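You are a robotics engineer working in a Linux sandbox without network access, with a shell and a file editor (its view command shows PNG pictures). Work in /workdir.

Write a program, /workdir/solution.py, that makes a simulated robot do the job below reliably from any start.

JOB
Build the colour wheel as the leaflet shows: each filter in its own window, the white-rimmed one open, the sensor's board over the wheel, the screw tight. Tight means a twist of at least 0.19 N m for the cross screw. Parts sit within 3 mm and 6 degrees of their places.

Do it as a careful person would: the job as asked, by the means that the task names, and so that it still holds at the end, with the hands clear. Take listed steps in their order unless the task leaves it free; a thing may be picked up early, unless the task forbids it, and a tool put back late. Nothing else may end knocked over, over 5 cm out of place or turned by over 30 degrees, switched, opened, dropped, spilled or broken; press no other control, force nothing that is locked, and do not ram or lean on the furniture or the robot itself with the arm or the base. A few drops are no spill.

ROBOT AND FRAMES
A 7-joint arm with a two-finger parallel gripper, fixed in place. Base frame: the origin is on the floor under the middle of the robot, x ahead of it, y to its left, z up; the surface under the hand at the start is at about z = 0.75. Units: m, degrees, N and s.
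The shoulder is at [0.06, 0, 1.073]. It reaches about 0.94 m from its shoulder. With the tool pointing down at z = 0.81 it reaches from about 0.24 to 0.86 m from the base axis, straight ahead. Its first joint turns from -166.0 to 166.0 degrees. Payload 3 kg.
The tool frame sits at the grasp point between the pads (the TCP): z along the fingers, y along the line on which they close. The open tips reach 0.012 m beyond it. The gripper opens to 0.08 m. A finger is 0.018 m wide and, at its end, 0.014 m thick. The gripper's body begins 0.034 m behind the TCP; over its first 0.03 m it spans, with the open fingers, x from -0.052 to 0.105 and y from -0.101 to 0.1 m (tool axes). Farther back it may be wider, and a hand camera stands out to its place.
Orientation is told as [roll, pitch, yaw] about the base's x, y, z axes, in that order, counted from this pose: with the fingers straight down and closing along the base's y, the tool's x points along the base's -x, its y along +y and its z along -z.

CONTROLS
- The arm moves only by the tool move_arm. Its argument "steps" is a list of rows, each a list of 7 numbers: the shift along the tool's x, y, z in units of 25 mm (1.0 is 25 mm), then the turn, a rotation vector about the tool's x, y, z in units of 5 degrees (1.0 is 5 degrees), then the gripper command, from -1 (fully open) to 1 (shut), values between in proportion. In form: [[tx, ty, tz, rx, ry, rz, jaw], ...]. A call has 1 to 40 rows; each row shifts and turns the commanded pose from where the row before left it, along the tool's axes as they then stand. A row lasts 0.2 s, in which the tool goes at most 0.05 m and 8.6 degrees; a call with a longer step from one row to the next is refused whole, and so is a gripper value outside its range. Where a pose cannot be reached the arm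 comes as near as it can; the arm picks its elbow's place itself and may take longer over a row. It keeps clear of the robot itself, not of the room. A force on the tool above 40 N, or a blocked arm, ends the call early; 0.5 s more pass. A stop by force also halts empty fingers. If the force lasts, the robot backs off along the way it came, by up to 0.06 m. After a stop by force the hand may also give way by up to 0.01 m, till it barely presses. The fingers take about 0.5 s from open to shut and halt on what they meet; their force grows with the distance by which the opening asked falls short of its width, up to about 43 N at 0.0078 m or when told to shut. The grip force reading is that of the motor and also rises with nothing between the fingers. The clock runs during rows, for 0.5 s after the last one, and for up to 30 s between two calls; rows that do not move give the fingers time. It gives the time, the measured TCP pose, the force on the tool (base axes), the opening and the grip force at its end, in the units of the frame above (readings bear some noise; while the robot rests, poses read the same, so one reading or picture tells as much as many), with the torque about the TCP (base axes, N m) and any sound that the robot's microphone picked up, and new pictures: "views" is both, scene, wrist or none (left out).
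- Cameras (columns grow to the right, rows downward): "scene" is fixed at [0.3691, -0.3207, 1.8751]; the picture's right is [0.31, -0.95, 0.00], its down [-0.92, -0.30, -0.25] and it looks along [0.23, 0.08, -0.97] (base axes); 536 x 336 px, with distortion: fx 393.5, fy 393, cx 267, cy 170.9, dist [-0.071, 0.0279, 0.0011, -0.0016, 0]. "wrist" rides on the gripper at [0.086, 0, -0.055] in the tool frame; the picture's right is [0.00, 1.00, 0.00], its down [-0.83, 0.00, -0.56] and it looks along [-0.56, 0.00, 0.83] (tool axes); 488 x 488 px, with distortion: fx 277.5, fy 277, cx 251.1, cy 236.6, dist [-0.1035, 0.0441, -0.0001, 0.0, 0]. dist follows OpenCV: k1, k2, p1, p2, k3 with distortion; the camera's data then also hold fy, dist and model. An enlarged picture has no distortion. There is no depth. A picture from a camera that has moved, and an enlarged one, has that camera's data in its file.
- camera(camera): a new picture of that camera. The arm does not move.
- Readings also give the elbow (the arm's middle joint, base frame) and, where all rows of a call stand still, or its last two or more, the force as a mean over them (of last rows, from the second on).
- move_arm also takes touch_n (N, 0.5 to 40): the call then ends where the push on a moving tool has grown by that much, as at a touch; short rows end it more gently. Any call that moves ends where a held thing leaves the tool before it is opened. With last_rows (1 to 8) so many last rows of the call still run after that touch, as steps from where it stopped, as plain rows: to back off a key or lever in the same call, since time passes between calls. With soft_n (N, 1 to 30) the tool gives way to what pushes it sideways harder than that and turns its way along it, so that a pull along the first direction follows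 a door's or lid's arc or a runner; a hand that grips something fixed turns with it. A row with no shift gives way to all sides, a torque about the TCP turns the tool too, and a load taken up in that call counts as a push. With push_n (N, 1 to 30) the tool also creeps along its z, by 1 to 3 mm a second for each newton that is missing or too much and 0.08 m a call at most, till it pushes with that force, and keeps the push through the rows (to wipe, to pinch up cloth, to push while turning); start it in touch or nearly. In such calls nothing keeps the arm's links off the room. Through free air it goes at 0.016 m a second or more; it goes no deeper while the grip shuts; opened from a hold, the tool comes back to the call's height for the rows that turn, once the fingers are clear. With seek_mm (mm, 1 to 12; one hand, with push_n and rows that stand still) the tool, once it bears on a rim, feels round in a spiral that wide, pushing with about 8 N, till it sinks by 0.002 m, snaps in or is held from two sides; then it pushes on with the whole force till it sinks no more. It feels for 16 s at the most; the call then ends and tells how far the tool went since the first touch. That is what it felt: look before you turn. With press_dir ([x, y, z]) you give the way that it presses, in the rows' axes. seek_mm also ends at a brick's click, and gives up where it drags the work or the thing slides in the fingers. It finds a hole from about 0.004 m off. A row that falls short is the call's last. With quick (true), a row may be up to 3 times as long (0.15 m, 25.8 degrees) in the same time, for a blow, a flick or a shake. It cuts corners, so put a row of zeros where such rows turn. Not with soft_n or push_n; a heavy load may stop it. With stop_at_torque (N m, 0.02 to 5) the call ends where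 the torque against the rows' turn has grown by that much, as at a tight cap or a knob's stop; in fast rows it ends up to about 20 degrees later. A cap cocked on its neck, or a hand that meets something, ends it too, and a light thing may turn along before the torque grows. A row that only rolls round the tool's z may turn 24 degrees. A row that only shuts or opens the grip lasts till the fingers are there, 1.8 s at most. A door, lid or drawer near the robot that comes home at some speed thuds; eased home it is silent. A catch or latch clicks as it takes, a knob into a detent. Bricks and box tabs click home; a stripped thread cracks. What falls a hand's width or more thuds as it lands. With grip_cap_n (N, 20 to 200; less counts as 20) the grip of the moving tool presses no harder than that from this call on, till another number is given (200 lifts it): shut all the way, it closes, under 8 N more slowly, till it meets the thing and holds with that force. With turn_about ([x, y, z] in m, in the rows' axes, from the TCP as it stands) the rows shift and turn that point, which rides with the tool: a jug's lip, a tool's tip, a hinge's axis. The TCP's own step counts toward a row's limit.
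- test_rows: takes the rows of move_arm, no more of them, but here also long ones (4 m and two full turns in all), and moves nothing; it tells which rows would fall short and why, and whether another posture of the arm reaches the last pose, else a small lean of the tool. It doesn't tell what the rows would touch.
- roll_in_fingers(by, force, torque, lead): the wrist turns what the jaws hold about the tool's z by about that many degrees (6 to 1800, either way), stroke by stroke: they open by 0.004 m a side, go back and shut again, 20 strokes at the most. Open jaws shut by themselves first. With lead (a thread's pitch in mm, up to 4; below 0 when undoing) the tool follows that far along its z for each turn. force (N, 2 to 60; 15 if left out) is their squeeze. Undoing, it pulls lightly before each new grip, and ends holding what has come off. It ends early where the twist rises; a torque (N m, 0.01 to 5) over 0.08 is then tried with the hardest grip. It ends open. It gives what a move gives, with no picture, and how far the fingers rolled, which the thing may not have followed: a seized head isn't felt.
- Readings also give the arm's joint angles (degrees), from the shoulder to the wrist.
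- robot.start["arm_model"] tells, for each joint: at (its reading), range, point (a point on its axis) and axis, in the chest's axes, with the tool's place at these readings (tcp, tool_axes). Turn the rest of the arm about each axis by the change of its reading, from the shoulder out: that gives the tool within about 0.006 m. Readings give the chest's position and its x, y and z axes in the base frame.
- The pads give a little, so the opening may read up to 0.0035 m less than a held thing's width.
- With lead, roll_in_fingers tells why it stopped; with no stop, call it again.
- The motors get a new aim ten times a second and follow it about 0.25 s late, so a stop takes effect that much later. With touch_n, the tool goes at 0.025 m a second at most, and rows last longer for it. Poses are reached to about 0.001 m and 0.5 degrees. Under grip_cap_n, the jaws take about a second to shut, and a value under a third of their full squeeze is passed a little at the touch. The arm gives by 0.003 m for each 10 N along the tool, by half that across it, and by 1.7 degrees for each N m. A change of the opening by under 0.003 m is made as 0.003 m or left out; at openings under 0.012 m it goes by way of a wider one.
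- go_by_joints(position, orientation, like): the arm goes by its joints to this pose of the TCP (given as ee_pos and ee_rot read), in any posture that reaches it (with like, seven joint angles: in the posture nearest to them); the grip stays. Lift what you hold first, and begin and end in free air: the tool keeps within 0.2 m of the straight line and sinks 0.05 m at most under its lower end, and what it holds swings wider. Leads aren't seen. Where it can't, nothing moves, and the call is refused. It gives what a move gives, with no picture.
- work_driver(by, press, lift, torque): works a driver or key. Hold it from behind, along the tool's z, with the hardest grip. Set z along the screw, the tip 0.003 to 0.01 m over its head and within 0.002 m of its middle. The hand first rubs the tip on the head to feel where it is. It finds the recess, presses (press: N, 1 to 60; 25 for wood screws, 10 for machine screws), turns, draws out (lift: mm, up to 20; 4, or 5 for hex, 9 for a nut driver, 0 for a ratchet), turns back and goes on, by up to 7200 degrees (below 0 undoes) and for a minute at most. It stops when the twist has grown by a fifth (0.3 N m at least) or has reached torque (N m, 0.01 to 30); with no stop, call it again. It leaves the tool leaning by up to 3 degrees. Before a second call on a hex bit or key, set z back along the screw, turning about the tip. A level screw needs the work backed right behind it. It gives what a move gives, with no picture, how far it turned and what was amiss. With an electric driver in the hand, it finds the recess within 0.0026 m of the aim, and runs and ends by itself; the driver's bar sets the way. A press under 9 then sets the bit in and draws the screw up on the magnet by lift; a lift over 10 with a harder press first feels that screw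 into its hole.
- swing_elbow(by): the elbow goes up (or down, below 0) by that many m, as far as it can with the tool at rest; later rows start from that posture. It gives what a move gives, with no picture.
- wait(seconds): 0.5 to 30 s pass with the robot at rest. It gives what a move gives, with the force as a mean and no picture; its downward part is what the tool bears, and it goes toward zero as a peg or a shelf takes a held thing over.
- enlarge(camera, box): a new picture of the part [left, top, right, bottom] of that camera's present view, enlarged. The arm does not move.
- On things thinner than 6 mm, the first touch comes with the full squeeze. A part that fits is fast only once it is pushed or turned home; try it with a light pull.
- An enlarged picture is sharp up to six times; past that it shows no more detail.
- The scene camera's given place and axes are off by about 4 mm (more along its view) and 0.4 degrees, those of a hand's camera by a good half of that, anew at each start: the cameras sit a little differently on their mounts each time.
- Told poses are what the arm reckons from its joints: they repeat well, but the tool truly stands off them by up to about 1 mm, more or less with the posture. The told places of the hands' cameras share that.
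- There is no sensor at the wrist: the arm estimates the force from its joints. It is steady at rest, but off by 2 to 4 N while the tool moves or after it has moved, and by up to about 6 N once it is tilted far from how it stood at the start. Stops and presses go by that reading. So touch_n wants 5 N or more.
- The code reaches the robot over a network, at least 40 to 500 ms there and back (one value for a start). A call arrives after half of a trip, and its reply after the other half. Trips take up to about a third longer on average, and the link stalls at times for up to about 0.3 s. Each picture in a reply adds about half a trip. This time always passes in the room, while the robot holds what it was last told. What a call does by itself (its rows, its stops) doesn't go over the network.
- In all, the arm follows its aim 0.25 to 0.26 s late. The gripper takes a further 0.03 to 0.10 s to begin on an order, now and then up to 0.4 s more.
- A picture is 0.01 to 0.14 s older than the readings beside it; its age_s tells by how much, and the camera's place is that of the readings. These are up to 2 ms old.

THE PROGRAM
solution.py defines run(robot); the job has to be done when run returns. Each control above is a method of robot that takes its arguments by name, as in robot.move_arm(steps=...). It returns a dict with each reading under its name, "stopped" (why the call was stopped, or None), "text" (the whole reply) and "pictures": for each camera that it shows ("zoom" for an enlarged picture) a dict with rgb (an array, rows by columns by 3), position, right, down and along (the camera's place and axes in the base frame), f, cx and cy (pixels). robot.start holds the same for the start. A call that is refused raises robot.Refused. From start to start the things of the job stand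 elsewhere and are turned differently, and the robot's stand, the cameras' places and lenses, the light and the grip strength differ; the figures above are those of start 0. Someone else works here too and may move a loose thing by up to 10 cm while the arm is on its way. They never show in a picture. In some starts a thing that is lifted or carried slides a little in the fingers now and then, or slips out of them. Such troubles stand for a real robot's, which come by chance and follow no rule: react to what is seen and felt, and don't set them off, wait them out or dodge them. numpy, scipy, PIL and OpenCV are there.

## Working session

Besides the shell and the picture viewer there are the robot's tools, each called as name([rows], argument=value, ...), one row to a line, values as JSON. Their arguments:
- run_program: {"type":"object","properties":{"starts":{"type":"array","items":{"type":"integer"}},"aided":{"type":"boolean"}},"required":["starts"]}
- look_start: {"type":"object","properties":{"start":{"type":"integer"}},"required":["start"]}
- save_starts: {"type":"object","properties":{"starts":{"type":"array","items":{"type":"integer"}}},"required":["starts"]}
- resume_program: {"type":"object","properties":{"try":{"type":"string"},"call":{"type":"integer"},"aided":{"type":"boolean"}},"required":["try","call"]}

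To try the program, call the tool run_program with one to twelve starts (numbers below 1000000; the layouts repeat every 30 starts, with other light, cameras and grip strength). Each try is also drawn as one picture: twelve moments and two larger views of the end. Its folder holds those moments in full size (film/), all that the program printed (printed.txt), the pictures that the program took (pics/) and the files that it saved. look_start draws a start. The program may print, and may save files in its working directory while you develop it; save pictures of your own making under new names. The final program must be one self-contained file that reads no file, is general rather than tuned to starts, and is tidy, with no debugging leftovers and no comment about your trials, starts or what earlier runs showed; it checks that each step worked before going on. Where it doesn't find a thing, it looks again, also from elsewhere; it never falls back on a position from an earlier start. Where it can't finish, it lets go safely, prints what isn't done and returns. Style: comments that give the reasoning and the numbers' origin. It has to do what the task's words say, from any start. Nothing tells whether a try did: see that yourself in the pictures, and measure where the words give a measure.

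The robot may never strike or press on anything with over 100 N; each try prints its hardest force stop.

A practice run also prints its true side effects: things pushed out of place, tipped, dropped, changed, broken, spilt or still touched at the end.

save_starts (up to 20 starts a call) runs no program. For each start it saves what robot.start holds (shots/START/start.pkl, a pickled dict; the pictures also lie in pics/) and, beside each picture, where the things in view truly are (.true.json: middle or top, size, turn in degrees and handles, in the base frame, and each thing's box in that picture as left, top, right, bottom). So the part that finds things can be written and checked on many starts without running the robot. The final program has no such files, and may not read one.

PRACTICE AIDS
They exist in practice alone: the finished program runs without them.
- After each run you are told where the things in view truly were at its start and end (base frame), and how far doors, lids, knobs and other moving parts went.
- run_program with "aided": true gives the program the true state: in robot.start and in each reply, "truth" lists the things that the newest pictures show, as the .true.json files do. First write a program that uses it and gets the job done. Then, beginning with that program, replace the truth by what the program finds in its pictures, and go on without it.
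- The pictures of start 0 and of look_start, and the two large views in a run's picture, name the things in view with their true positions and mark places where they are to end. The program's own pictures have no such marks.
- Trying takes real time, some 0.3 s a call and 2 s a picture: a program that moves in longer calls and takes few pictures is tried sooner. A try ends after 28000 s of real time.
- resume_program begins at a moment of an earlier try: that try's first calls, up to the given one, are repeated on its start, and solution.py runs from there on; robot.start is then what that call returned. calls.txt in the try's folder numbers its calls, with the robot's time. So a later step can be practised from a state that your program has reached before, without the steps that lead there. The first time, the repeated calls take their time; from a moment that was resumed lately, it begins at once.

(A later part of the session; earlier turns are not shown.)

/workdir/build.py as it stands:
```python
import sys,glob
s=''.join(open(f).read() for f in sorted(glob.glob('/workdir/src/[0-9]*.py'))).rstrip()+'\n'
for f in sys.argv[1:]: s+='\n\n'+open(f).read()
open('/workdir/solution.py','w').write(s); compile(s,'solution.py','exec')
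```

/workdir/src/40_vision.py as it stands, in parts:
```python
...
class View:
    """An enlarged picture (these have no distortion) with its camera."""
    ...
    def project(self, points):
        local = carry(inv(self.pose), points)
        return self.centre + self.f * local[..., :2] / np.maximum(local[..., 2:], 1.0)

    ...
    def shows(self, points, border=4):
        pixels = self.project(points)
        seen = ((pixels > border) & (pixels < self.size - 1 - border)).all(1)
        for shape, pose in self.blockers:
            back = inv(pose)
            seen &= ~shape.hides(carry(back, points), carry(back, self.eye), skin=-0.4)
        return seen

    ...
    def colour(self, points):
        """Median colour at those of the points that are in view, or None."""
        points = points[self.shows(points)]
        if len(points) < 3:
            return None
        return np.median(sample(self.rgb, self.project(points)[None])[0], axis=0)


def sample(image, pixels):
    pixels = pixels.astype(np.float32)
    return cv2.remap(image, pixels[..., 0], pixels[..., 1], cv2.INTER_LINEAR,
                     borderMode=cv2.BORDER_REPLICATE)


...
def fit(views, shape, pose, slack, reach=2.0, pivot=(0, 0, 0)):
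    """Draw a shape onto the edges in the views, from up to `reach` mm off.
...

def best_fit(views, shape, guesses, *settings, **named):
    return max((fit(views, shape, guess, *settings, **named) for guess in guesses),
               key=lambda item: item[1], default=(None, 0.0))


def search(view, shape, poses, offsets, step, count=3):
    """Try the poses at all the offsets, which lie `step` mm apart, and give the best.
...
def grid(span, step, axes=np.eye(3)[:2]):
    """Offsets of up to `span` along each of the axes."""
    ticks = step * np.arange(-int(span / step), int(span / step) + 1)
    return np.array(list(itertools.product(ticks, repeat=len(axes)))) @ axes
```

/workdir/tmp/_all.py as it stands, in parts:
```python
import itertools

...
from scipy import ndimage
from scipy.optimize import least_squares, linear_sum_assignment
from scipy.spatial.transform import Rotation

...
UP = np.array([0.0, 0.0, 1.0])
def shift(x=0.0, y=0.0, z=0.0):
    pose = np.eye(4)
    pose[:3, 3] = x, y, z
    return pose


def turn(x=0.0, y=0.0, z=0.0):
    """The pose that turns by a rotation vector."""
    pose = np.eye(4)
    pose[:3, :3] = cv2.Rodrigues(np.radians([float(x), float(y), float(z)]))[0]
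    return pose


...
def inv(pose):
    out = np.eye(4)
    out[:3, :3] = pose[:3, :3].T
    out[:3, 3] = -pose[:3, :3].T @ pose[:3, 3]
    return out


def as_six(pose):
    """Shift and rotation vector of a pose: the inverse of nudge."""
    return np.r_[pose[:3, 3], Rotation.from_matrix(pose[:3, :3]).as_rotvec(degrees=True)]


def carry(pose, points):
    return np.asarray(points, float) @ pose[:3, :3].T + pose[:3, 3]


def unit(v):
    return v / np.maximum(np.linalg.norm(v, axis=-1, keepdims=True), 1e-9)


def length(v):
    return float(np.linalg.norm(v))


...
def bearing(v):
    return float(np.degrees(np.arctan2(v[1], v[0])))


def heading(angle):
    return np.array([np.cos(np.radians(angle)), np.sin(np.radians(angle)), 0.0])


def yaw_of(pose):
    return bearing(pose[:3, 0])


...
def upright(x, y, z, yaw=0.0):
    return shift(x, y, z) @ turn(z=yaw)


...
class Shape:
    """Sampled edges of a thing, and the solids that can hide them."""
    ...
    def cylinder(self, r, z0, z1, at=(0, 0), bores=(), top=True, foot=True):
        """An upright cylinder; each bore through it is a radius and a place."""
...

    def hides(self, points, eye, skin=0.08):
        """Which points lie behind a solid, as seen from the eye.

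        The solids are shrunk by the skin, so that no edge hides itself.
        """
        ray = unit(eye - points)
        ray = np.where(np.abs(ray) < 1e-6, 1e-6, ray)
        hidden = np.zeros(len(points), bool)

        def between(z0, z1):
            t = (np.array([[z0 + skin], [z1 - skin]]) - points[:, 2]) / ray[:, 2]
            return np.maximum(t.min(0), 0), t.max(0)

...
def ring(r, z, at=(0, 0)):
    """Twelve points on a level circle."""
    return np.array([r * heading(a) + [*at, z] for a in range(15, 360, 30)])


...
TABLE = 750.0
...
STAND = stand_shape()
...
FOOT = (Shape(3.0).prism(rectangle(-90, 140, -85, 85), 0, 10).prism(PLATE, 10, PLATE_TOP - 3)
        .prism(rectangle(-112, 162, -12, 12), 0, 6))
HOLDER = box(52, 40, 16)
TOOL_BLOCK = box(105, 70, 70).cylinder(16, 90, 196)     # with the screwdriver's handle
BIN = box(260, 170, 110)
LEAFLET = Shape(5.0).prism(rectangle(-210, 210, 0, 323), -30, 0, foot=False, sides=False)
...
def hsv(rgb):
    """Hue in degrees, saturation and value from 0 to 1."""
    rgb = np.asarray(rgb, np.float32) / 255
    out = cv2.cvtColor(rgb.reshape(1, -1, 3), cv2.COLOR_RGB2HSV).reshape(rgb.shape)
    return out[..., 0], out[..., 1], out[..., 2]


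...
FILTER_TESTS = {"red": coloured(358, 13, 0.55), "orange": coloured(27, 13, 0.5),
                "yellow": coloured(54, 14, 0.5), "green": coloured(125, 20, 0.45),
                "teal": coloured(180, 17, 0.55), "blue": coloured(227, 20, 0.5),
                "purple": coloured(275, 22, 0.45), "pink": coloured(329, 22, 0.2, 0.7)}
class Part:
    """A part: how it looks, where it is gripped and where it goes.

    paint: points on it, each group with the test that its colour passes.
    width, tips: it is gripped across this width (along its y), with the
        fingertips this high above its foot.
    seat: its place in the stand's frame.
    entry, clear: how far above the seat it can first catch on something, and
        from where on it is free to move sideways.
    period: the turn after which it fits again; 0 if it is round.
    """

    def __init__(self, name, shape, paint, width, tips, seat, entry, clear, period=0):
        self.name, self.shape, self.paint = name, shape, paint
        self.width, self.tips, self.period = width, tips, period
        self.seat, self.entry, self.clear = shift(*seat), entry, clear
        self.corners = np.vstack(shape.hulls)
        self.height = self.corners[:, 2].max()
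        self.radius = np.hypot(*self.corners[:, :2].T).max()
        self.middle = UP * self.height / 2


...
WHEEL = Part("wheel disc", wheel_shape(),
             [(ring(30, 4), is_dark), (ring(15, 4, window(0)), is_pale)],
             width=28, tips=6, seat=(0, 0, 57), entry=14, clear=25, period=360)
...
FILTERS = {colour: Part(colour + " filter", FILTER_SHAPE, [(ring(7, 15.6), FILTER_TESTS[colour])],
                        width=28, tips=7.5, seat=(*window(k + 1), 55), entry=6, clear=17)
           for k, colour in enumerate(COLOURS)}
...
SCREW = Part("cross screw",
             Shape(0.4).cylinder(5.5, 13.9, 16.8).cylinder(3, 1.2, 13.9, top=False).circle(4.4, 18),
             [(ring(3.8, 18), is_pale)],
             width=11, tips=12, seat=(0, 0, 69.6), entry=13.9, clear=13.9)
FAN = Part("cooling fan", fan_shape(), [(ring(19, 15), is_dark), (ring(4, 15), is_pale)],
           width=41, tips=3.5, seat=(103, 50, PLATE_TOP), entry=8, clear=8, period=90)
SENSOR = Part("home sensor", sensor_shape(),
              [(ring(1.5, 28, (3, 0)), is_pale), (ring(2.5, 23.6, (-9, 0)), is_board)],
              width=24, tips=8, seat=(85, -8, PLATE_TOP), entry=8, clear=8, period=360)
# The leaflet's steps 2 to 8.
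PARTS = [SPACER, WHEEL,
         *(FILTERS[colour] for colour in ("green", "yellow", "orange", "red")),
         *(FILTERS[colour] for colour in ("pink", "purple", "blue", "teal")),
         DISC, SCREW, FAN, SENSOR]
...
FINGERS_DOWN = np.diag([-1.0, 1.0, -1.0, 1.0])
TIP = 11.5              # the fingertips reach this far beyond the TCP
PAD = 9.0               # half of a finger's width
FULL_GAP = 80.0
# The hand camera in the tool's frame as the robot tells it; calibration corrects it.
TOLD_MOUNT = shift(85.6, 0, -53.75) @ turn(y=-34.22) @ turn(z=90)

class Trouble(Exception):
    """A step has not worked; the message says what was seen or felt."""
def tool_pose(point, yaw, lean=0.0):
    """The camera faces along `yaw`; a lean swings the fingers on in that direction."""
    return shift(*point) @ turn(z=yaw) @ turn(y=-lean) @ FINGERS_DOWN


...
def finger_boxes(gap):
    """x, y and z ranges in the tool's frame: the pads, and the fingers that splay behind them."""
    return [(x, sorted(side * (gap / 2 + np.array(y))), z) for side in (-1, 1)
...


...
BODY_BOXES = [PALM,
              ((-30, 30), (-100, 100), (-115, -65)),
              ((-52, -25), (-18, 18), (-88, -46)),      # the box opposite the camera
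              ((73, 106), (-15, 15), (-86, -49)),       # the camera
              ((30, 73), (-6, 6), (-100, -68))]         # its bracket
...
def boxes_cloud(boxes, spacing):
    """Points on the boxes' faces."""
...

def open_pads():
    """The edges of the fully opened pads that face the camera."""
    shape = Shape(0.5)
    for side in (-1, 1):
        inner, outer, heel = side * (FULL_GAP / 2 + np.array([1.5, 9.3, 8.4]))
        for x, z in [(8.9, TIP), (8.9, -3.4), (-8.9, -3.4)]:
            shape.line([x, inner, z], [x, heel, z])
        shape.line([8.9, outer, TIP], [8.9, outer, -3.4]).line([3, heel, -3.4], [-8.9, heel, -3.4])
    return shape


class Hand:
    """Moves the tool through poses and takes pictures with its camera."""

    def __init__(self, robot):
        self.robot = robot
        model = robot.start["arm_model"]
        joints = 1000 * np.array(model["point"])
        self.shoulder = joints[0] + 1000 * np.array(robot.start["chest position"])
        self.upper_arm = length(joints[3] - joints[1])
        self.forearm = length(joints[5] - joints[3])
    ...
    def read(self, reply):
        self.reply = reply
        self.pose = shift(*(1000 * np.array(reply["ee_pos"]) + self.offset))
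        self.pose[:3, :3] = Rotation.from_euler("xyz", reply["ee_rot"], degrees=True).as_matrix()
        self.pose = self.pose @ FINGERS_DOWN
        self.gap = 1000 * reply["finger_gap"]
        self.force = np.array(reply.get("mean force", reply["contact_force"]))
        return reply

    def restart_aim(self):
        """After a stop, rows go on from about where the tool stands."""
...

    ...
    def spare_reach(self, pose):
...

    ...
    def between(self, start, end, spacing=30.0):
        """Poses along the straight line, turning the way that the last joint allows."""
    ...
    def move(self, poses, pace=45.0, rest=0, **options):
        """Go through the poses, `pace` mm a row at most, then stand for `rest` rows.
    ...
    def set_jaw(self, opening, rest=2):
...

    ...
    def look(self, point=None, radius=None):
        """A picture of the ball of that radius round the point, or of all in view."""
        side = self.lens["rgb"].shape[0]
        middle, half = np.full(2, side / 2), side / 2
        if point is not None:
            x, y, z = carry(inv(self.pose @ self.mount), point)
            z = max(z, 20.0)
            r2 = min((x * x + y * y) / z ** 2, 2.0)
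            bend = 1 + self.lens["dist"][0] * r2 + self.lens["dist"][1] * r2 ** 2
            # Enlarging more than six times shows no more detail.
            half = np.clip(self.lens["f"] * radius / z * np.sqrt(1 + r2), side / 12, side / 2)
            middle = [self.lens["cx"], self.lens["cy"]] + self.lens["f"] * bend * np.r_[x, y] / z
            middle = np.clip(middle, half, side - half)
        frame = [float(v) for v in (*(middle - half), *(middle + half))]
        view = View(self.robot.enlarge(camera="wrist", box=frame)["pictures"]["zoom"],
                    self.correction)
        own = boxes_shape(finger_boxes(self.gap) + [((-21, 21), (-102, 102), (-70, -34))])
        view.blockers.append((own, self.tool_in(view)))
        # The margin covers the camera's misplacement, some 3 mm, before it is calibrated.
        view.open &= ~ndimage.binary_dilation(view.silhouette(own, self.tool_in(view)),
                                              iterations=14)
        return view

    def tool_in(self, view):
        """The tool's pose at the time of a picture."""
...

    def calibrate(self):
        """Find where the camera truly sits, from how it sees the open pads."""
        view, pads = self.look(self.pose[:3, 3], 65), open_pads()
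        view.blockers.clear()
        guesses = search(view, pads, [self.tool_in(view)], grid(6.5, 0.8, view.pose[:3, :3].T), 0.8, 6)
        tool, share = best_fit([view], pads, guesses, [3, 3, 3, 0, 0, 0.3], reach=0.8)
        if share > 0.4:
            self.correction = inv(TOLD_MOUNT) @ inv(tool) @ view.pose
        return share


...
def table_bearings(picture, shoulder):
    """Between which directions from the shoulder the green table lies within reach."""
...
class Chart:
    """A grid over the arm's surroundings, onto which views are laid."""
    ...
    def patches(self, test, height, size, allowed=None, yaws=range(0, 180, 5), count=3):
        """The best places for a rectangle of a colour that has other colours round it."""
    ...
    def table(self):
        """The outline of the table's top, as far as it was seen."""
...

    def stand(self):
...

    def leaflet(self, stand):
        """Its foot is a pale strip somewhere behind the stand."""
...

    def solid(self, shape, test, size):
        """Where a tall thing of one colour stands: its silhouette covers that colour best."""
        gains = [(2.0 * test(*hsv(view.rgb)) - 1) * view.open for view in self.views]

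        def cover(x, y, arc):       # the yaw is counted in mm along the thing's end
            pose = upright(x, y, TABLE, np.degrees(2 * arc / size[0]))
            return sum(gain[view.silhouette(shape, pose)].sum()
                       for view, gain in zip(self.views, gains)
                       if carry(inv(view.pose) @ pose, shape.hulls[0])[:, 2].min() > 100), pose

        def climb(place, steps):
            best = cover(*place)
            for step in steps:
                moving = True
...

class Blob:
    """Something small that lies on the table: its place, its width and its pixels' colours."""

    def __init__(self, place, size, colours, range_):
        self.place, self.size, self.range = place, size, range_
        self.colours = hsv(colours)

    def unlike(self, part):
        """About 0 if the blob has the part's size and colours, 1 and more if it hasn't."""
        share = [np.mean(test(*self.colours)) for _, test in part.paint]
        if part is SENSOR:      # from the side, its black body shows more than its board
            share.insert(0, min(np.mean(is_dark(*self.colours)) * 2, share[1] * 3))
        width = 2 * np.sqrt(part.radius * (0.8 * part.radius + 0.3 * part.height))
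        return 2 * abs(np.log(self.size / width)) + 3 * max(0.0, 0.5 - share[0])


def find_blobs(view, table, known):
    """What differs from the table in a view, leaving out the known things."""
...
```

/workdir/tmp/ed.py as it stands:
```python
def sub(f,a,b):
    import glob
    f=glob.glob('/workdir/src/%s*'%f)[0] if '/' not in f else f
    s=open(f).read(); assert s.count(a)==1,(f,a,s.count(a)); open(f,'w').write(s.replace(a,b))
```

View /workdir/tmp/a.png

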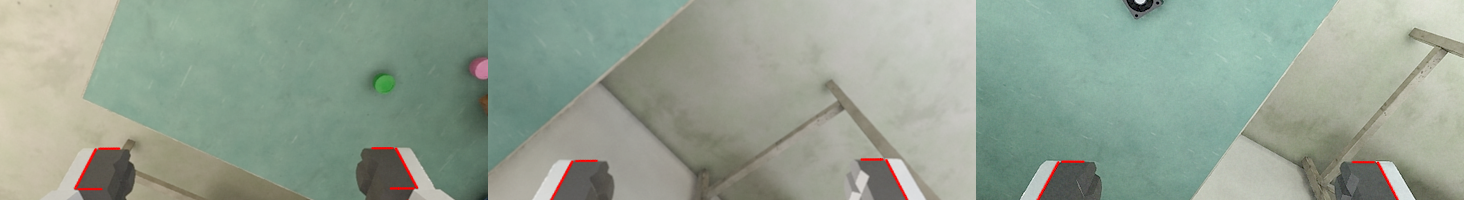

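```bash
cd /workdir && cat > src/70_room.py <<'E'
# ----------------------------------------------------------------------------
# Keeping clear: grips and ways for the hand among the things on the table.
# ----------------------------------------------------------------------------

ARM_RADIUS = 62.0       # of the forearm and the wrist
BODY_CLOUD = boxes_cloud(BODY_BOXES, 10)


@functools.lru_cache(maxsize=None)
def finger_cloud(gap):
    return boxes_cloud(finger_boxes(gap), 5)


def gripping(part, pose, yaw, lean=0.0, short=0.0):
    """The tool's pose for a grip on an upright part.

    The pads' middles, 4 mm beyond the TCP, come beside its axis or stay `short` of it.
    """
    cos, sin, _ = heading(lean)
    point = (pose[:3, 3] + UP * (part.tips + TIP * cos + PAD * abs(sin))
             - heading(yaw) * (4 * sin + short * np.sign(lean)))
    return tool_pose(point, yaw, lean)


class Room:
    """What is known to stand on the table."""

    def __init__(self, hand):
        self.hand = hand
        self.table = None
        self.stand = None
        self.fixtures = []      # (shape, pose)
        self.fitted = {}        # part: pose
        self.blobs = []         # whatever lies about loose

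    def known(self):
        return (self.fixtures + [(STAND, self.stand), (FOOT, self.stand)]
                + [(part.shape, pose) for part, pose in self.fitted.items()])

    def notice(self, view, recognised=()):
        """Replace the loose things that a view should show by those that it does."""
        def in_sight(blob):
            ball = blob.place + ring(blob.size / 2 + 10, 0)
            return view.shows(ball).all() and sample(
                view.open.astype(np.uint8), view.project(ball)[None]).all()

        fresh = find_blobs(view, self.table, self.known() + list(recognised))
        self.blobs = [blob for blob in self.blobs if not in_sight(blob)] + fresh
        return fresh

    def forget(self, part, pose):
        """Drop the blobs that were this part, which is about to be gripped."""
        self.blobs = [blob for blob in self.blobs
                      if length((blob.place - pose[:3, 3])[:2]) > part.radius + 12]

    def distance(self, points, horizon=30.0):
        """The least distance of the points from the things, if it is under the horizon."""
        low, high = points.min(0) - horizon, points.max(0) + horizon
        least = horizon
        for shape, pose in self.known() + [(blob.shape, shift(*blob.place)) for blob in self.blobs]:
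            corners = carry(pose, shape.bounds)
            if (corners.max(0) > low).all() and (corners.min(0) < high).all():
                least = min(least, shape.distance(carry(inv(pose), points)).min())
        return least

    def clearance(self, tool, opening, load=None):
        """How much room the hand has at a pose. Its body and the arm are less well known
        than the fingers, so they are given 4 and 10 mm more. `load`: points of a held part.
        """
        fingers = finger_cloud(round(opening))
        body = carry(tool, BODY_CLOUD)
        wrist = self.hand.wrist(tool)
        arm = np.vstack([carry(tool, [[0, 0, -165], [0, 0, -210]]),
                         wrist + np.outer(range(0, 300, 40), unit(self.hand.shoulder - wrist))])
        return min(self.distance(carry(tool, fingers if load is None else np.r_[fingers, load])),
                   self.distance(body) - 4, body[:, 2].min() - TABLE - 4,
                   self.distance(arm, 100) - ARM_RADIUS - 10)

    def ease(self, tool, opening):
        """How good a pose is for work: roomy, and with the last joint well inside its range.

        Below zero it is of no use.
        """
        twist = abs(self.hand.twist(tool))
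        if twist > TWIST_LIMIT or self.hand.spare_reach(tool) < 4:
            return -1.0
        return (min(self.clearance(tool, opening), 8) - 1) * (1.2 - twist / 200)

    def way(self, goal, load=None, margin=14.0):
        """Poses that lead straight up, across above all in between, and down to the goal."""
        hand = self.hand
        poses = hand.between(hand.aim, goal, 20)
        heights = []
        for pose in poses:
            rise = next((rise for rise in range(0, 400, 8) if margin <= self.clearance(
                shift(z=rise) @ pose, hand.gap, load)), 400)
            heights.append(pose[2, 3] + rise)
        # No dips on the way, and each height is gained a step before it is needed.
        heights = ndimage.maximum_filter1d(heights, 3, mode="nearest")
        heights = np.minimum(np.maximum.accumulate(heights),
                             np.maximum.accumulate(heights[::-1])[::-1])
        raised = [shift(z=z - pose[2, 3]) @ pose for pose, z in zip(poses, heights)]
        return raised + [goal]


E
cat > src/80_job.py <<'E'
# ----------------------------------------------------------------------------
# The job.
# ----------------------------------------------------------------------------

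LOOKOUT = TABLE + 325       # the hand passes over everything here; the leaflet is 280 high
PLAY = 10.0                 # the jaws open this much wider than a part
ON_TABLE = [4, 4, 1, 0, 0, 6]       # slack of a fit for something that stands level


class Job:
    def __init__(self, robot):
        self.robot = robot
        self.hand = Hand(robot)
        self.room = Room(self.hand)
        self.held = None        # the pose, in the tool's frame, of the part in the fingers

    # Looking ---------------------------------------------------------------

    def look_out(self, angle, radius):
        """Bring the camera high above a spot, tilted so that it looks nearly straight down."""
        hand = self.hand
        point = hand.shoulder + np.clip(radius, 430, 715) * heading(angle)
        goal = tool_pose([*point[:2], LOOKOUT], angle, -15)
        if self.room.stand is None:
            way = hand.between(shift(z=max(0, LOOKOUT - hand.aim[2, 3])) @ hand.aim, goal, 45)
        else:
            way = self.room.way(goal, margin=25)
        hand.move(way, rest=1)

    def stations(self, aside=0.0):
        """Lookouts that cover the table in two sweeps; a view is some 60 degrees of arc wide."""
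        hand = self.hand
        first, last = table_bearings(self.robot.start["pictures"]["scene"], hand.shoulder)
        angles = np.linspace(first, last, int((last - first) / 32) + 2) + aside
        if bearing(hand.pose[:3, 3] - hand.shoulder) > angles.mean():
            angles = angles[::-1]
        return [(angle, 570) for angle in angles] + [(angle, 715) for angle in angles[::-1]]

    def survey(self):
        """Find the stand, what must not be touched, and whatever lies about."""
        room, views = self.room, []
        for aside in (0, 16, -8):
            for station in self.stations(aside):
                self.look_out(*station)
                views.append(self.hand.look())
            chart = Chart(views)
            room.stand = chart.stand()
            if room.stand is not None:
                break
        else:
            raise Trouble("the stand with the motor's shaft is nowhere to be seen")
        room.table = chart.table()
        found = [(LEAFLET, chart.leaflet(room.stand)),
                 (TOOL_BLOCK, chart.solid(TOOL_BLOCK, is_wood)),
                 (BIN, chart.solid(BIN, FILTER_TESTS["blue"])),
                 *((HOLDER, pose) for pose in chart.patches(is_wood, 10, (52, 40), count=1))]
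        room.fixtures = [(shape, pose) for shape, pose in found if pose is not None]
        blobs = [blob for view in views for blob in find_blobs(view, room.table, room.known())]
        for blob in sorted(blobs, key=lambda blob: blob.range):
            if all(length(blob.place - other.place) > 10 or blob.size > 1.3 * other.size
                   for other in room.blobs):
                room.blobs.append(blob)

    def look(self, point=None, radius=None):
        view = self.hand.look(point, radius)
        view.blockers += self.room.known()
        return view

    def recognise(self, part, blob):
        """The part's pose if an enlarged picture shows that the blob is that part."""
        view = self.look(blob.place + part.middle, 1.2 * part.radius + 20)
        step = max(0.8, part.radius / 25)
        poses = [upright(*blob.place, yaw) for yaw in range(0, part.period or 1, 8)]
        guesses = search(view, part.shape, poses, grid(14 + part.radius / 5, step), step, 5)
        pose, share = best_fit([view], part.shape, guesses, ON_TABLE)
        if pose is None:
            return None
        if part is WHEEL:       # its nine windows differ by the white rim alone
            pose = max((pose @ turn(z=40 * k) for k in range(9)),
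                       key=lambda turned: painted(view, part, turned))
        return pose if share > 0.5 and painted(view, part, pose) else None

    def spot(self, part, view):
        """Look for the part among what a view shows."""
        blobs = sorted(self.room.notice(view), key=lambda blob: blob.unlike(part))
        for blob in blobs[:4]:
            pose = self.recognise(part, blob) if blob.unlike(part) < 1.5 else None
            if pose is not None:
                self.room.notice(view, [(part.shape, pose)])
                self.room.forget(part, pose)
                return pose
        return None

    def find(self, part):
        """Look where something like the part was seen, then all over the table."""
        hand = self.hand
        for blob in sorted(self.room.blobs, key=lambda blob: blob.unlike(part))[:3]:
            out = (blob.place - hand.shoulder)[:2]
            self.look_out(bearing(out), length(out) + 40)
            pose = self.spot(part, hand.look(blob.place, 150 + part.radius))
            if pose is not None:
                return pose
        for aside in (0, 16):
            for station in self.stations(aside):
                self.look_out(*station)
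                pose = self.spot(part, hand.look())
                if pose is not None:
                    return pose
        raise Trouble("it is nowhere to be seen")

    # Gripping --------------------------------------------------------------

    def seat(self, part):
        """Where the part belongs. The wheel has play on its shaft, and its windows with it."""
        if part in FILTERS.values():
            return self.room.fitted[WHEEL] @ inv(WHEEL.seat) @ part.seat
        return self.room.stand @ part.seat

    def seats(self, part):
        """The seat in each of the turns in which the part fits it."""
        return [self.seat(part) @ turn(z=yaw) for yaw in range(0, 360, part.period or 10)]

    def direct_grip(self, part, pose):
        """The best grip from straight above with which the part can also be fitted, or None."""
        opening, seats = part.width + PLAY, self.seats(part)

        @functools.lru_cache(maxsize=None)
        def fitting(yaw):
            return max(self.room.ease(gripping(part, seat, yaw_of(seat) + yaw), opening)
                       for seat in seats)

        options = []
        for yaw in range(0, 360, part.faces or 10):
            tool = gripping(part, pose, yaw_of(pose) + yaw)
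            options.append((min(self.room.ease(tool, opening),
                                3 * fitting(yaw % (part.period or 10))), tool))
        ease, tool = max(options, key=lambda option: option[0])
        return tool if ease > 0 else None

    def pick(self, part, pose, tool):
        """Take the part, which was seen at a pose, with the tool at the pose planned for that."""
        hand = self.hand
        above = shift(z=part.height - part.tips + 8)
        hand.opening = part.width + PLAY
        if not hand.move(self.room.way(above @ tool), rest=2):
            raise Trouble("the hand did not get to it")
        view = self.look(carry(pose, part.middle), 1.2 * part.radius + 10)
        guesses = search(view, part.shape, [pose], grid(5, 0.7), 0.7)
        seen, share = best_fit([view], part.shape, guesses, ON_TABLE, reach=1.5)
        if share < 0.45 or not painted(view, part, seen):
            raise Trouble("it is no longer where it was")
        tool = seen @ inv(pose) @ tool if part.faces else shift(*(seen - pose)[:3, 3]) @ tool
        if not hand.move([above @ tool, tool], pace=5, rest=1, touch_n=10):
            hand.move([above @ hand.aim])
            raise Trouble("the fingers met something on their way down to it")
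        hand.set_jaw(0)
        self.held = inv(hand.pose) @ seen
        self.held[1, 3] = 0     # the fingers centre it
        hand.move([shift(z=12) @ hand.aim], pace=8)
        self.measure_held(part)

    def measure_held(self, part):
        """See how the part sits in the fingers; it may have slid since it was last seen."""
        hand = self.hand
        if not -4 < hand.gap - part.width < 2:
            raise Trouble("it is not in the fingers")
        view = self.look(carry(hand.pose @ self.held, part.middle), 1.2 * part.radius + 12)
        tool = hand.tool_in(view)
        pads = carry(inv(self.held), [0, 0, 4])
        guesses = search(view, part.shape, [tool @ self.held],
                         grid(5, 0.5, tool[:3, [0, 2]].T), 0.5) + [tool @ self.held]
        pose, share = best_fit([view], part.shape, guesses,
                               [1, 1, 1, 3, 3, 3 if part.period else 0], reach=1.0, pivot=pads)
        if share < 0.4:
            raise Trouble("it does not sit in the fingers as it was gripped")
        self.held = inv(tool) @ pose

    def let_go(self, part):
        hand = self.hand
        hand.set_jaw(part.width + PLAY)
        self.held = None
        hand.move([shift(z=part.height - part.tips + 14) @ hand.aim], pace=12, rest=1)

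    # Fitting ---------------------------------------------------------------

    def measure_base(self, part):
        """Measure what the part goes onto from where the hand is, which cancels its errors."""
        hand, room = self.hand, self.room
        on_wheel = part in FILTERS.values()
        shape, pose = (WHEEL.shape, room.fitted[WHEEL]) if on_wheel else (STAND, room.stand)
        view = self.look()
        view.blockers = [thing for thing in view.blockers if thing[0] not in (shape, FOOT)]
        if self.held is not None:
            view.blockers.append((part.shape, hand.tool_in(view) @ self.held))
        pose, share = fit([view], shape, pose, [1, 1, 1, 1, 1, 3] if on_wheel
                          else [1, 1, 1, 0.15, 0.15, 0.4], reach=3)
        if share < 0.4:
            raise Trouble("its seat is not where it was")
        if on_wheel:
            room.fitted[WHEEL] = pose
        else:
            room.stand = pose

    def steer(self, goal, tolerance=0.2):
        """Bring the tool to a pose as exactly as its sticking joints allow."""
        hand = self.hand
        aim = goal
        for _ in range(4):
            if not hand.move([aim], pace=4, rest=2, touch_n=10):
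                raise Trouble("it met something above its seat")
            miss = (goal - hand.pose)[:3, 3]
            if length(miss[:2]) < tolerance:
                break
            aim = shift(*0.8 * miss) @ aim

    def place(self, part):
        hand, room = self.hand, self.room
        opening = part.width + PLAY
        choice = max(self.seats(part), key=lambda seat: room.ease(seat @ inv(self.held), opening))
        turned = inv(self.seat(part)) @ choice

        def tool_at(height):
            return self.seat(part) @ shift(z=height) @ turned @ inv(self.held)

        if not hand.move(room.way(tool_at(part.clear + 12), carry(self.held, part.corners)),
                         pace=25, rest=2):
            raise Trouble("it did not get to its seat")
        self.measure_held(part)
        self.measure_base(part)
        hand.move([tool_at(part.clear + 6)], pace=5)
        self.steer(tool_at(part.entry + 2.5))
        hand.move([shift(z=tool_at(-0.5)[2, 3] - hand.aim[2, 3]) @ hand.aim], pace=2, rest=2,
                  touch_n=8)
        return (inv(self.seat(part)) @ hand.pose @ self.held)[2, 3]

    def inspect(self, part, guess):
        view = self.look(carry(guess, part.middle), 1.2 * part.radius + 10)
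        pose, share = fit([view], part.shape, guess, [1, 1, 1, 2, 2, 3 if part.period else 0],
                          reach=1.5, pivot=part.middle)
        return pose

    def install(self, part):
        pose = self.find(part)
        tool = self.direct_grip(part, pose)
        if tool is None:
            raise Trouble("no grip")
        self.pick(part, pose, tool)
        self.place(part)
        guess = self.hand.pose @ self.held
        if part is SCREW:
            for _ in range(5):
                reply = self.hand.read(self.robot.roll_in_fingers(by=1800, torque=0.25, lead=1.0))
                if "twist" in reply["text"] or reply["stopped"]:
                    break
            self.hand.restart_aim()
            guess = self.seat(part)
        self.let_go(part)
        self.room.fitted[part] = self.inspect(part, guess)


def run(robot):
    job = Job(robot)
    job.hand.calibrate()
    job.survey()
    for part in PARTS:
        for _ in range(2):
            try:
                job.install(part)
                break
            except Trouble as trouble:
                print(f"{part.name}: {trouble}")
                if job.held is not None:
                    job.let_go(part)
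E
cd tmp && python3 - <<'E'
from ed import sub
sub('10','import itertools','import functools\nimport itertools')
sub('10','from scipy.optimize import least_squares, linear_sum_assignment\n','')
sub('20','''    def hides(self''','''    @functools.cached_property
    def bounds(self):
        """The corners of a box round all the solids."""
        corners = np.vstack(self.hulls)
        return np.array(list(itertools.product(*zip(corners.min(0), corners.max(0)))))

    def hides(self''')
sub('30','''0 if it is round.
''','''0 if it is round.
    faces: the turn after which it can be gripped again; 0 if it is round there.
''')
sub('30','clear, period=0):','clear, period=0, faces=0):')
sub('30','self.period = width, tips, period','self.period, self.faces = width, tips, period, faces')
sub('30','clear=8, period=90)','clear=8, period=90, faces=90)')
sub('30','clear=8, period=360)','clear=8, period=360, faces=180)')
sub('50','grid(6.5, 0.8','grid(8, 0.8')
sub('50','FULL_GAP = 80.0\n','FULL_GAP = 80.0\nTWIST_LIMIT = 135.0     # the last joint turns 166 degrees each way, and the elbow uses up some\n')
sub('60','def solid(self, shape, test, size):','def solid(self, shape, test):')
sub('60','''view in self.views]

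        def cover''','''view in self.views]
        size = np.ptp(shape.hulls[0], axis=0)

        def cover''')
sub('60','''        self.colours = hsv(colours)
''','''        self.colours = hsv(colours)
        # No part is higher than 30 mm, and the wide ones no higher than 16.
        self.shape = Shape(99).cylinder(size / 2, 0, 30 if size < 65 else 16)
''')
sub('60','''class Blob:''','''def painted(view, part, pose):
    """Whether the part's colours are seen where they would be at that pose."""
    colours = [(view.colour(carry(pose, points)), test) for points, test in part.paint]
    passed = [test(*hsv(colour)) for colour, test in colours if colour is not None]
    return bool(passed) and all(passed)


class Blob:''')
E
cat > x_log.py <<'E'
# ---- development logging ----
import time as _time, pickle as _pickle, sys as _sys, traceback as _tb
_LOG=open('log.txt','w',buffering=1); _ST={'t':0,'pic':0,'call':0}
def _f(v):
    if isinstance(v,np.ndarray):
        if v.shape==(4,4): return '['+' '.join('%.2f'%x for x in as_six(v))+']'
        return '('+' '.join('%.1f'%x for x in v.ravel()[:6])+')'
    if isinstance(v,Part): return v.name
    if isinstance(v,Blob): return 'blob(%.0f %.0f d%.0f)'%(*v.place[:2],v.size)
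    if isinstance(v,(float,np.floating)): return '%.2f'%v
    if isinstance(v,(tuple,list)): return ','.join(_f(x) for x in v[:4])
    if isinstance(v,(View,Job,Hand,Room,Shape)): return ''
    return str(v)
def L(*a): _LOG.write('%6.1f c%d '%(_ST['t'],_ST['call'])+' '.join(_f(x) for x in a)+'\n')
_print=print
def print(*a): L('PRINT',*a); _print(*a)
def _wrap(cls,name,extra=None):
    if not hasattr(cls,name): return
    f=getattr(cls,name)
    def g(self,*a,**k):
        r=f(self,*a,**k); L(name,*a,'->',r,*(extra(self,a,r) if extra else [])); return r
    setattr(cls,name,g)
_FITS=[]
def _name(shape):
    for k,v in list(globals().items()):
        if v is shape: return k
        if isinstance(v,Part) and v.shape is shape: return k+'.shape'
    return 'open_pads()'
def _wrapfit(name):
    f=globals()[name]
    def g(views,shape,*a,**k):
        r=f(views,shape,*a,**k); who=_sys._getframe(1).f_code.co_name
        if not who.startswith('<') and r[0] is not None:
            L('  fit#%d'%len(_FITS),who,_name(shape),r[1],r[0]); _FITS.append((views[0].picture,views[0].pose,_name(shape),r[0],r[1],who,[(_name(s),p) for s,p in views[0].blockers[1:]],views[0].state))
        return r
    globals()[name]=g
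_wrapfit('fit'); _wrapfit('best_fit')
_vi=View.__init__
def _vinit(self,picture,c):
    _vi(self,picture,c); self.picture=picture; self.state=dict(_ST)
View.__init__=_vinit
for _n in ('recognise','find','direct_grip','place','fetch','far_grip','put_down','tighten','seated','turn_over','parking'): _wrap(Job,_n)
_wrap(Job,'measure_held',lambda s,a,r:[FINGERS_DOWN@s.held,'gap',s.hand.gap])
_wrap(Job,'steer',lambda s,a,r:['miss',inv(a[0])@s.hand.pose])
_wrap(Job,'inspect',lambda s,a,r:['off',inv(s.seat(a[0]))@r] if isinstance(r,np.ndarray) else [])
_wrap(Job,'survey',lambda s,a,r:[s.room.stand]+[p for _,p in s.room.fixtures]+s.room.blobs)
_wrap(Hand,'calibrate',lambda s,a,r:[s.correction])
class _Robot:
    def __init__(s,r): s._r=r
    def __getattr__(s,n):
        f=getattr(s._r,n)
        if n in('start','Refused'): return f
        def g(**k):
            o=f(**k); _ST['call']+=1; _ST['t']=o.get('time',_ST['t'])
            if 'finger_gap' in o: _ST['gap']=1000*o['finger_gap']
            if n=='test_rows': L('    test',o['text'][:200].replace('\n',' | '))
            elif 'ee_pos' in o:
                std=('time','ee_pos','ee_rot','contact_force','ft_torque','finger_gap','gripper_force','joint','elbow','chest','mean force','mean torque')
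                rest=' | '.join(l for l in o['text'].split('\n') if not l.startswith(std))
                L('    '+n[:4],len(k.get('steps',[])),{a:b for a,b in k.items() if a!='steps'} or '',1000*np.array(o['ee_pos']),np.array(o['ee_rot']),'F',np.array(o['contact_force']),'gap %.1f'%(1000*o['finger_gap']),rest)
            return o
        return g
_run=run
def run(robot):
    try: _run(_Robot(robot))
    except Exception: print(_tb.format_exc()[-900:])
    finally:
        for i,x in enumerate(_FITS):
            p=dict(x[0]); p['rgb']=cv2.imencode('.png',np.asarray(p['rgb'],np.uint8))[1]; _FITS[i]=(p,*x[1:])
        _pickle.dump(_FITS,open('fits.pkl','wb')); L('END cpu',_time.process_time())
E
cd .. && python3 build.py tmp/x_log.py && python3 - <<'E'
import json,glob,numpy as np
for s in range(30):
    T={}
    for f in glob.glob(f'/workdir/shots/{s}/pics/*.true.json'):
        d=json.load(open(f))
        for t in (d if isinstance(d,list) else d.get('things',d)): T[t['name']]=t
    far={k.split()[0]+k.split()[-1][0]:round(np.hypot(t['centre'][0]-.06,t['centre'][1]),2) for k,t in T.items() if k not in('leaflet','cross screwdriver','tool block','screw holder') and np.hypot(t['centre'][0]-.06,t['centre'][1])>.79}
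    print(s,len(T),' '.join(f'{k}:{v}' for k,v in far.items()),end=' | ')
E
```

```text
0 14 greenf:0.83 bluef:0.83 pinkf:0.85 | 1 13  | 2 14 orangef:0.79 | 3 16 retainingd:0.86 homes:0.85 coolingf:0.82 | 4 14 wheeld:0.82 homes:0.84 | 5 14 redf:0.87 greenf:0.81 tealf:0.81 bluef:0.86 | 6 14 shafts:0.79 | 7 13  | 8 13 orangef:0.83 tealf:0.8 | 9 14 homes:0.89 | 10 14 shafts:0.79 greenf:0.81 purplef:0.8 pinkf:0.81 retainingd:0.8 crosss:0.8 | 11 16 homes:0.8 coolingf:0.84 | 12 13 coolingf:0.89 | 13 14 shafts:0.8 yellowf:0.82 pinkf:0.82 | 14 14 greenf:0.85 bluef:0.85 | 15 14  | 16 14 bluef:0.82 coolingf:0.79 | 17 16 retainingd:0.81 crosss:0.8 | 18 13  | 19 14 retainingd:0.83 coolingf:0.79 | 20 13 redf:0.81 | 21 13 coolingf:0.86 | 22 14 purplef:0.88 crosss:0.81 | 23 16 retainingd:0.79 | 24 14 yellowf:0.81 | 25 13 yellowf:0.83 | 26 14 yellowf:0.86 pinkf:0.8 retainingd:0.8 coolingf:0.79 crosss:0.89 | 27 13 redf:0.8 | 28 13  | 29 14 pinkf:0.81 | 
```

run_program(starts=[1,7])

```text
start 1: the program ran to its end; ended at 534 s after 327 calls; force stops 0; side effects: none; picture: runs/010_start1/film.png
truly, at the start (base frame, m): shaft spacer middle [0.524, -0.128, 0.756], turned 48.0 degrees; wheel disc middle [0.44, -0.321, 0.757], turned -135.0 degrees; red filter middle [0.017, -0.526, 0.758], turned -106.0 degrees; orange filter middle [0.253, -0.391, 0.758], turned 154.0 degrees; yellow filter middle [0.2, -0.61, 0.758], turned -49.0 degrees; green filter middle [0.0, -0.737, 0.758], turned 172.0 degrees; teal filter middle [0.182, -0.544, 0.758], turned -72.0 degrees; blue filter middle [0.072, -0.705, 0.758], turned 102.0 degrees; purple filter middle [0.123, -0.647, 0.758], turned 154.0 degrees; pink filter middle [0.527, -0.582, 0.758], turned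 161.0 degrees; retaining disc middle [0.576, -0.401, 0.756], turned -165.0 degrees; home sensor middle [0.664, -0.47, 0.764], turned 46.0 degrees; cooling fan middle [0.711, -0.341, 0.757], turned -39.0 degrees
truly, at the end (base frame, m): wheel disc middle [0.371, -0.513, 0.814], turned -137.0 degrees; red filter middle [0.322, -0.507, 0.813], turned -144.0 degrees; orange filter middle [0.329, -0.54, 0.813], turned 136.0 degrees; yellow filter middle [0.357, -0.56, 0.813], turned -65.0 degrees; green filter middle [0.391, -0.559, 0.813], turned 45.0 degrees; teal filter middle [0.416, -0.536, 0.813], turned -10.0 degrees; purple filter middle [0.401, -0.473, 0.813], turned 147.0 degrees; pink filter middle [0.369, -0.463, 0.813], turned -136.0 degrees; retaining disc middle [0.371, -0.513, 0.827], turned 170.0 degrees; home sensor middle [0.309, -0.564, 0.809], turned -135.0 degrees; cooling fan middle [0.334, -0.621, 0.803], turned -135.0 degrees; cross screw middle [0.222, -0.66, 0.759], turned -134.0 degrees; screw holder middle [0.272, -0.711, 0.758], turned -135.0 degrees; cross screwdriver middle [0.184, -0.796, 0.851], turned -142.0 degrees; tool block middle [0.183, -0.797, 0.785], turned -142.0 degrees; leaflet middle [0.581, -0.756, 0.883], turned -134.0 degrees
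cross screw: no grip
cross screw: no grip

start 7: the program ran to its end; ended at 554 s after 309 calls; force stops 0; side effects: none; picture: runs/010_start7/film.png
truly, at the start (base frame, m): shaft spacer middle [0.723, 0.15, 0.756], turned -54.0 degrees; wheel disc middle [0.61, 0.059, 0.757], turned 93.0 degrees; red filter middle [0.737, -0.199, 0.758], turned 78.0 degrees; orange filter middle [0.45, -0.271, 0.758], turned -153.0 degrees; yellow filter middle [0.379, -0.289, 0.758], turned -26.0 degrees; green filter middle [0.564, -0.338, 0.758], turned 171.0 degrees; teal filter middle [0.399, -0.355, 0.758], turned -33.0 degrees; blue filter middle [0.522, -0.527, 0.758], turned -17.0 degrees; purple filter middle [0.455, -0.501, 0.758], turned -59.0 degrees; pink filter middle [0.641, -0.418, 0.758], turned 67.0 degrees; retaining disc middle [0.432, 0.139, 0.756], turned 91.0 degrees; home sensor middle [0.631, 0.248, 0.764], turned -130.0 degrees; cooling fan middle [0.692, 0.279, 0.757], turned 61.0 degrees
truly, at the end (base frame, m): wheel disc middle [0.625, -0.15, 0.814], turned -86.0 degrees; red filter middle [0.737, -0.199, 0.758], turned 78.0 degrees; orange filter middle [0.62, -0.2, 0.813], turned -129.0 degrees; yellow filter middle [0.653, -0.192, 0.813], turned 7.0 degrees; green filter middle [0.673, -0.164, 0.813], turned -134.0 degrees; teal filter middle [0.67, -0.13, 0.813], turned 82.0 degrees; blue filter middle [0.647, -0.105, 0.813], turned 8.0 degrees; purple filter middle [0.613, -0.102, 0.813], turned -15.0 degrees; pink filter middle [0.585, -0.121, 0.813], turned 90.0 degrees; retaining disc middle [0.625, -0.15, 0.827], turned 47.0 degrees; home sensor middle [0.631, 0.248, 0.764], turned -130.0 degrees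; cooling fan middle [0.675, -0.253, 0.802], turned 0.0 degrees
red filter: no grip
red filter: no grip
cross screw: no grip
cross screw: no grip
home sensor: it is no longer where it was
home sensor: it is no longer where it was
```

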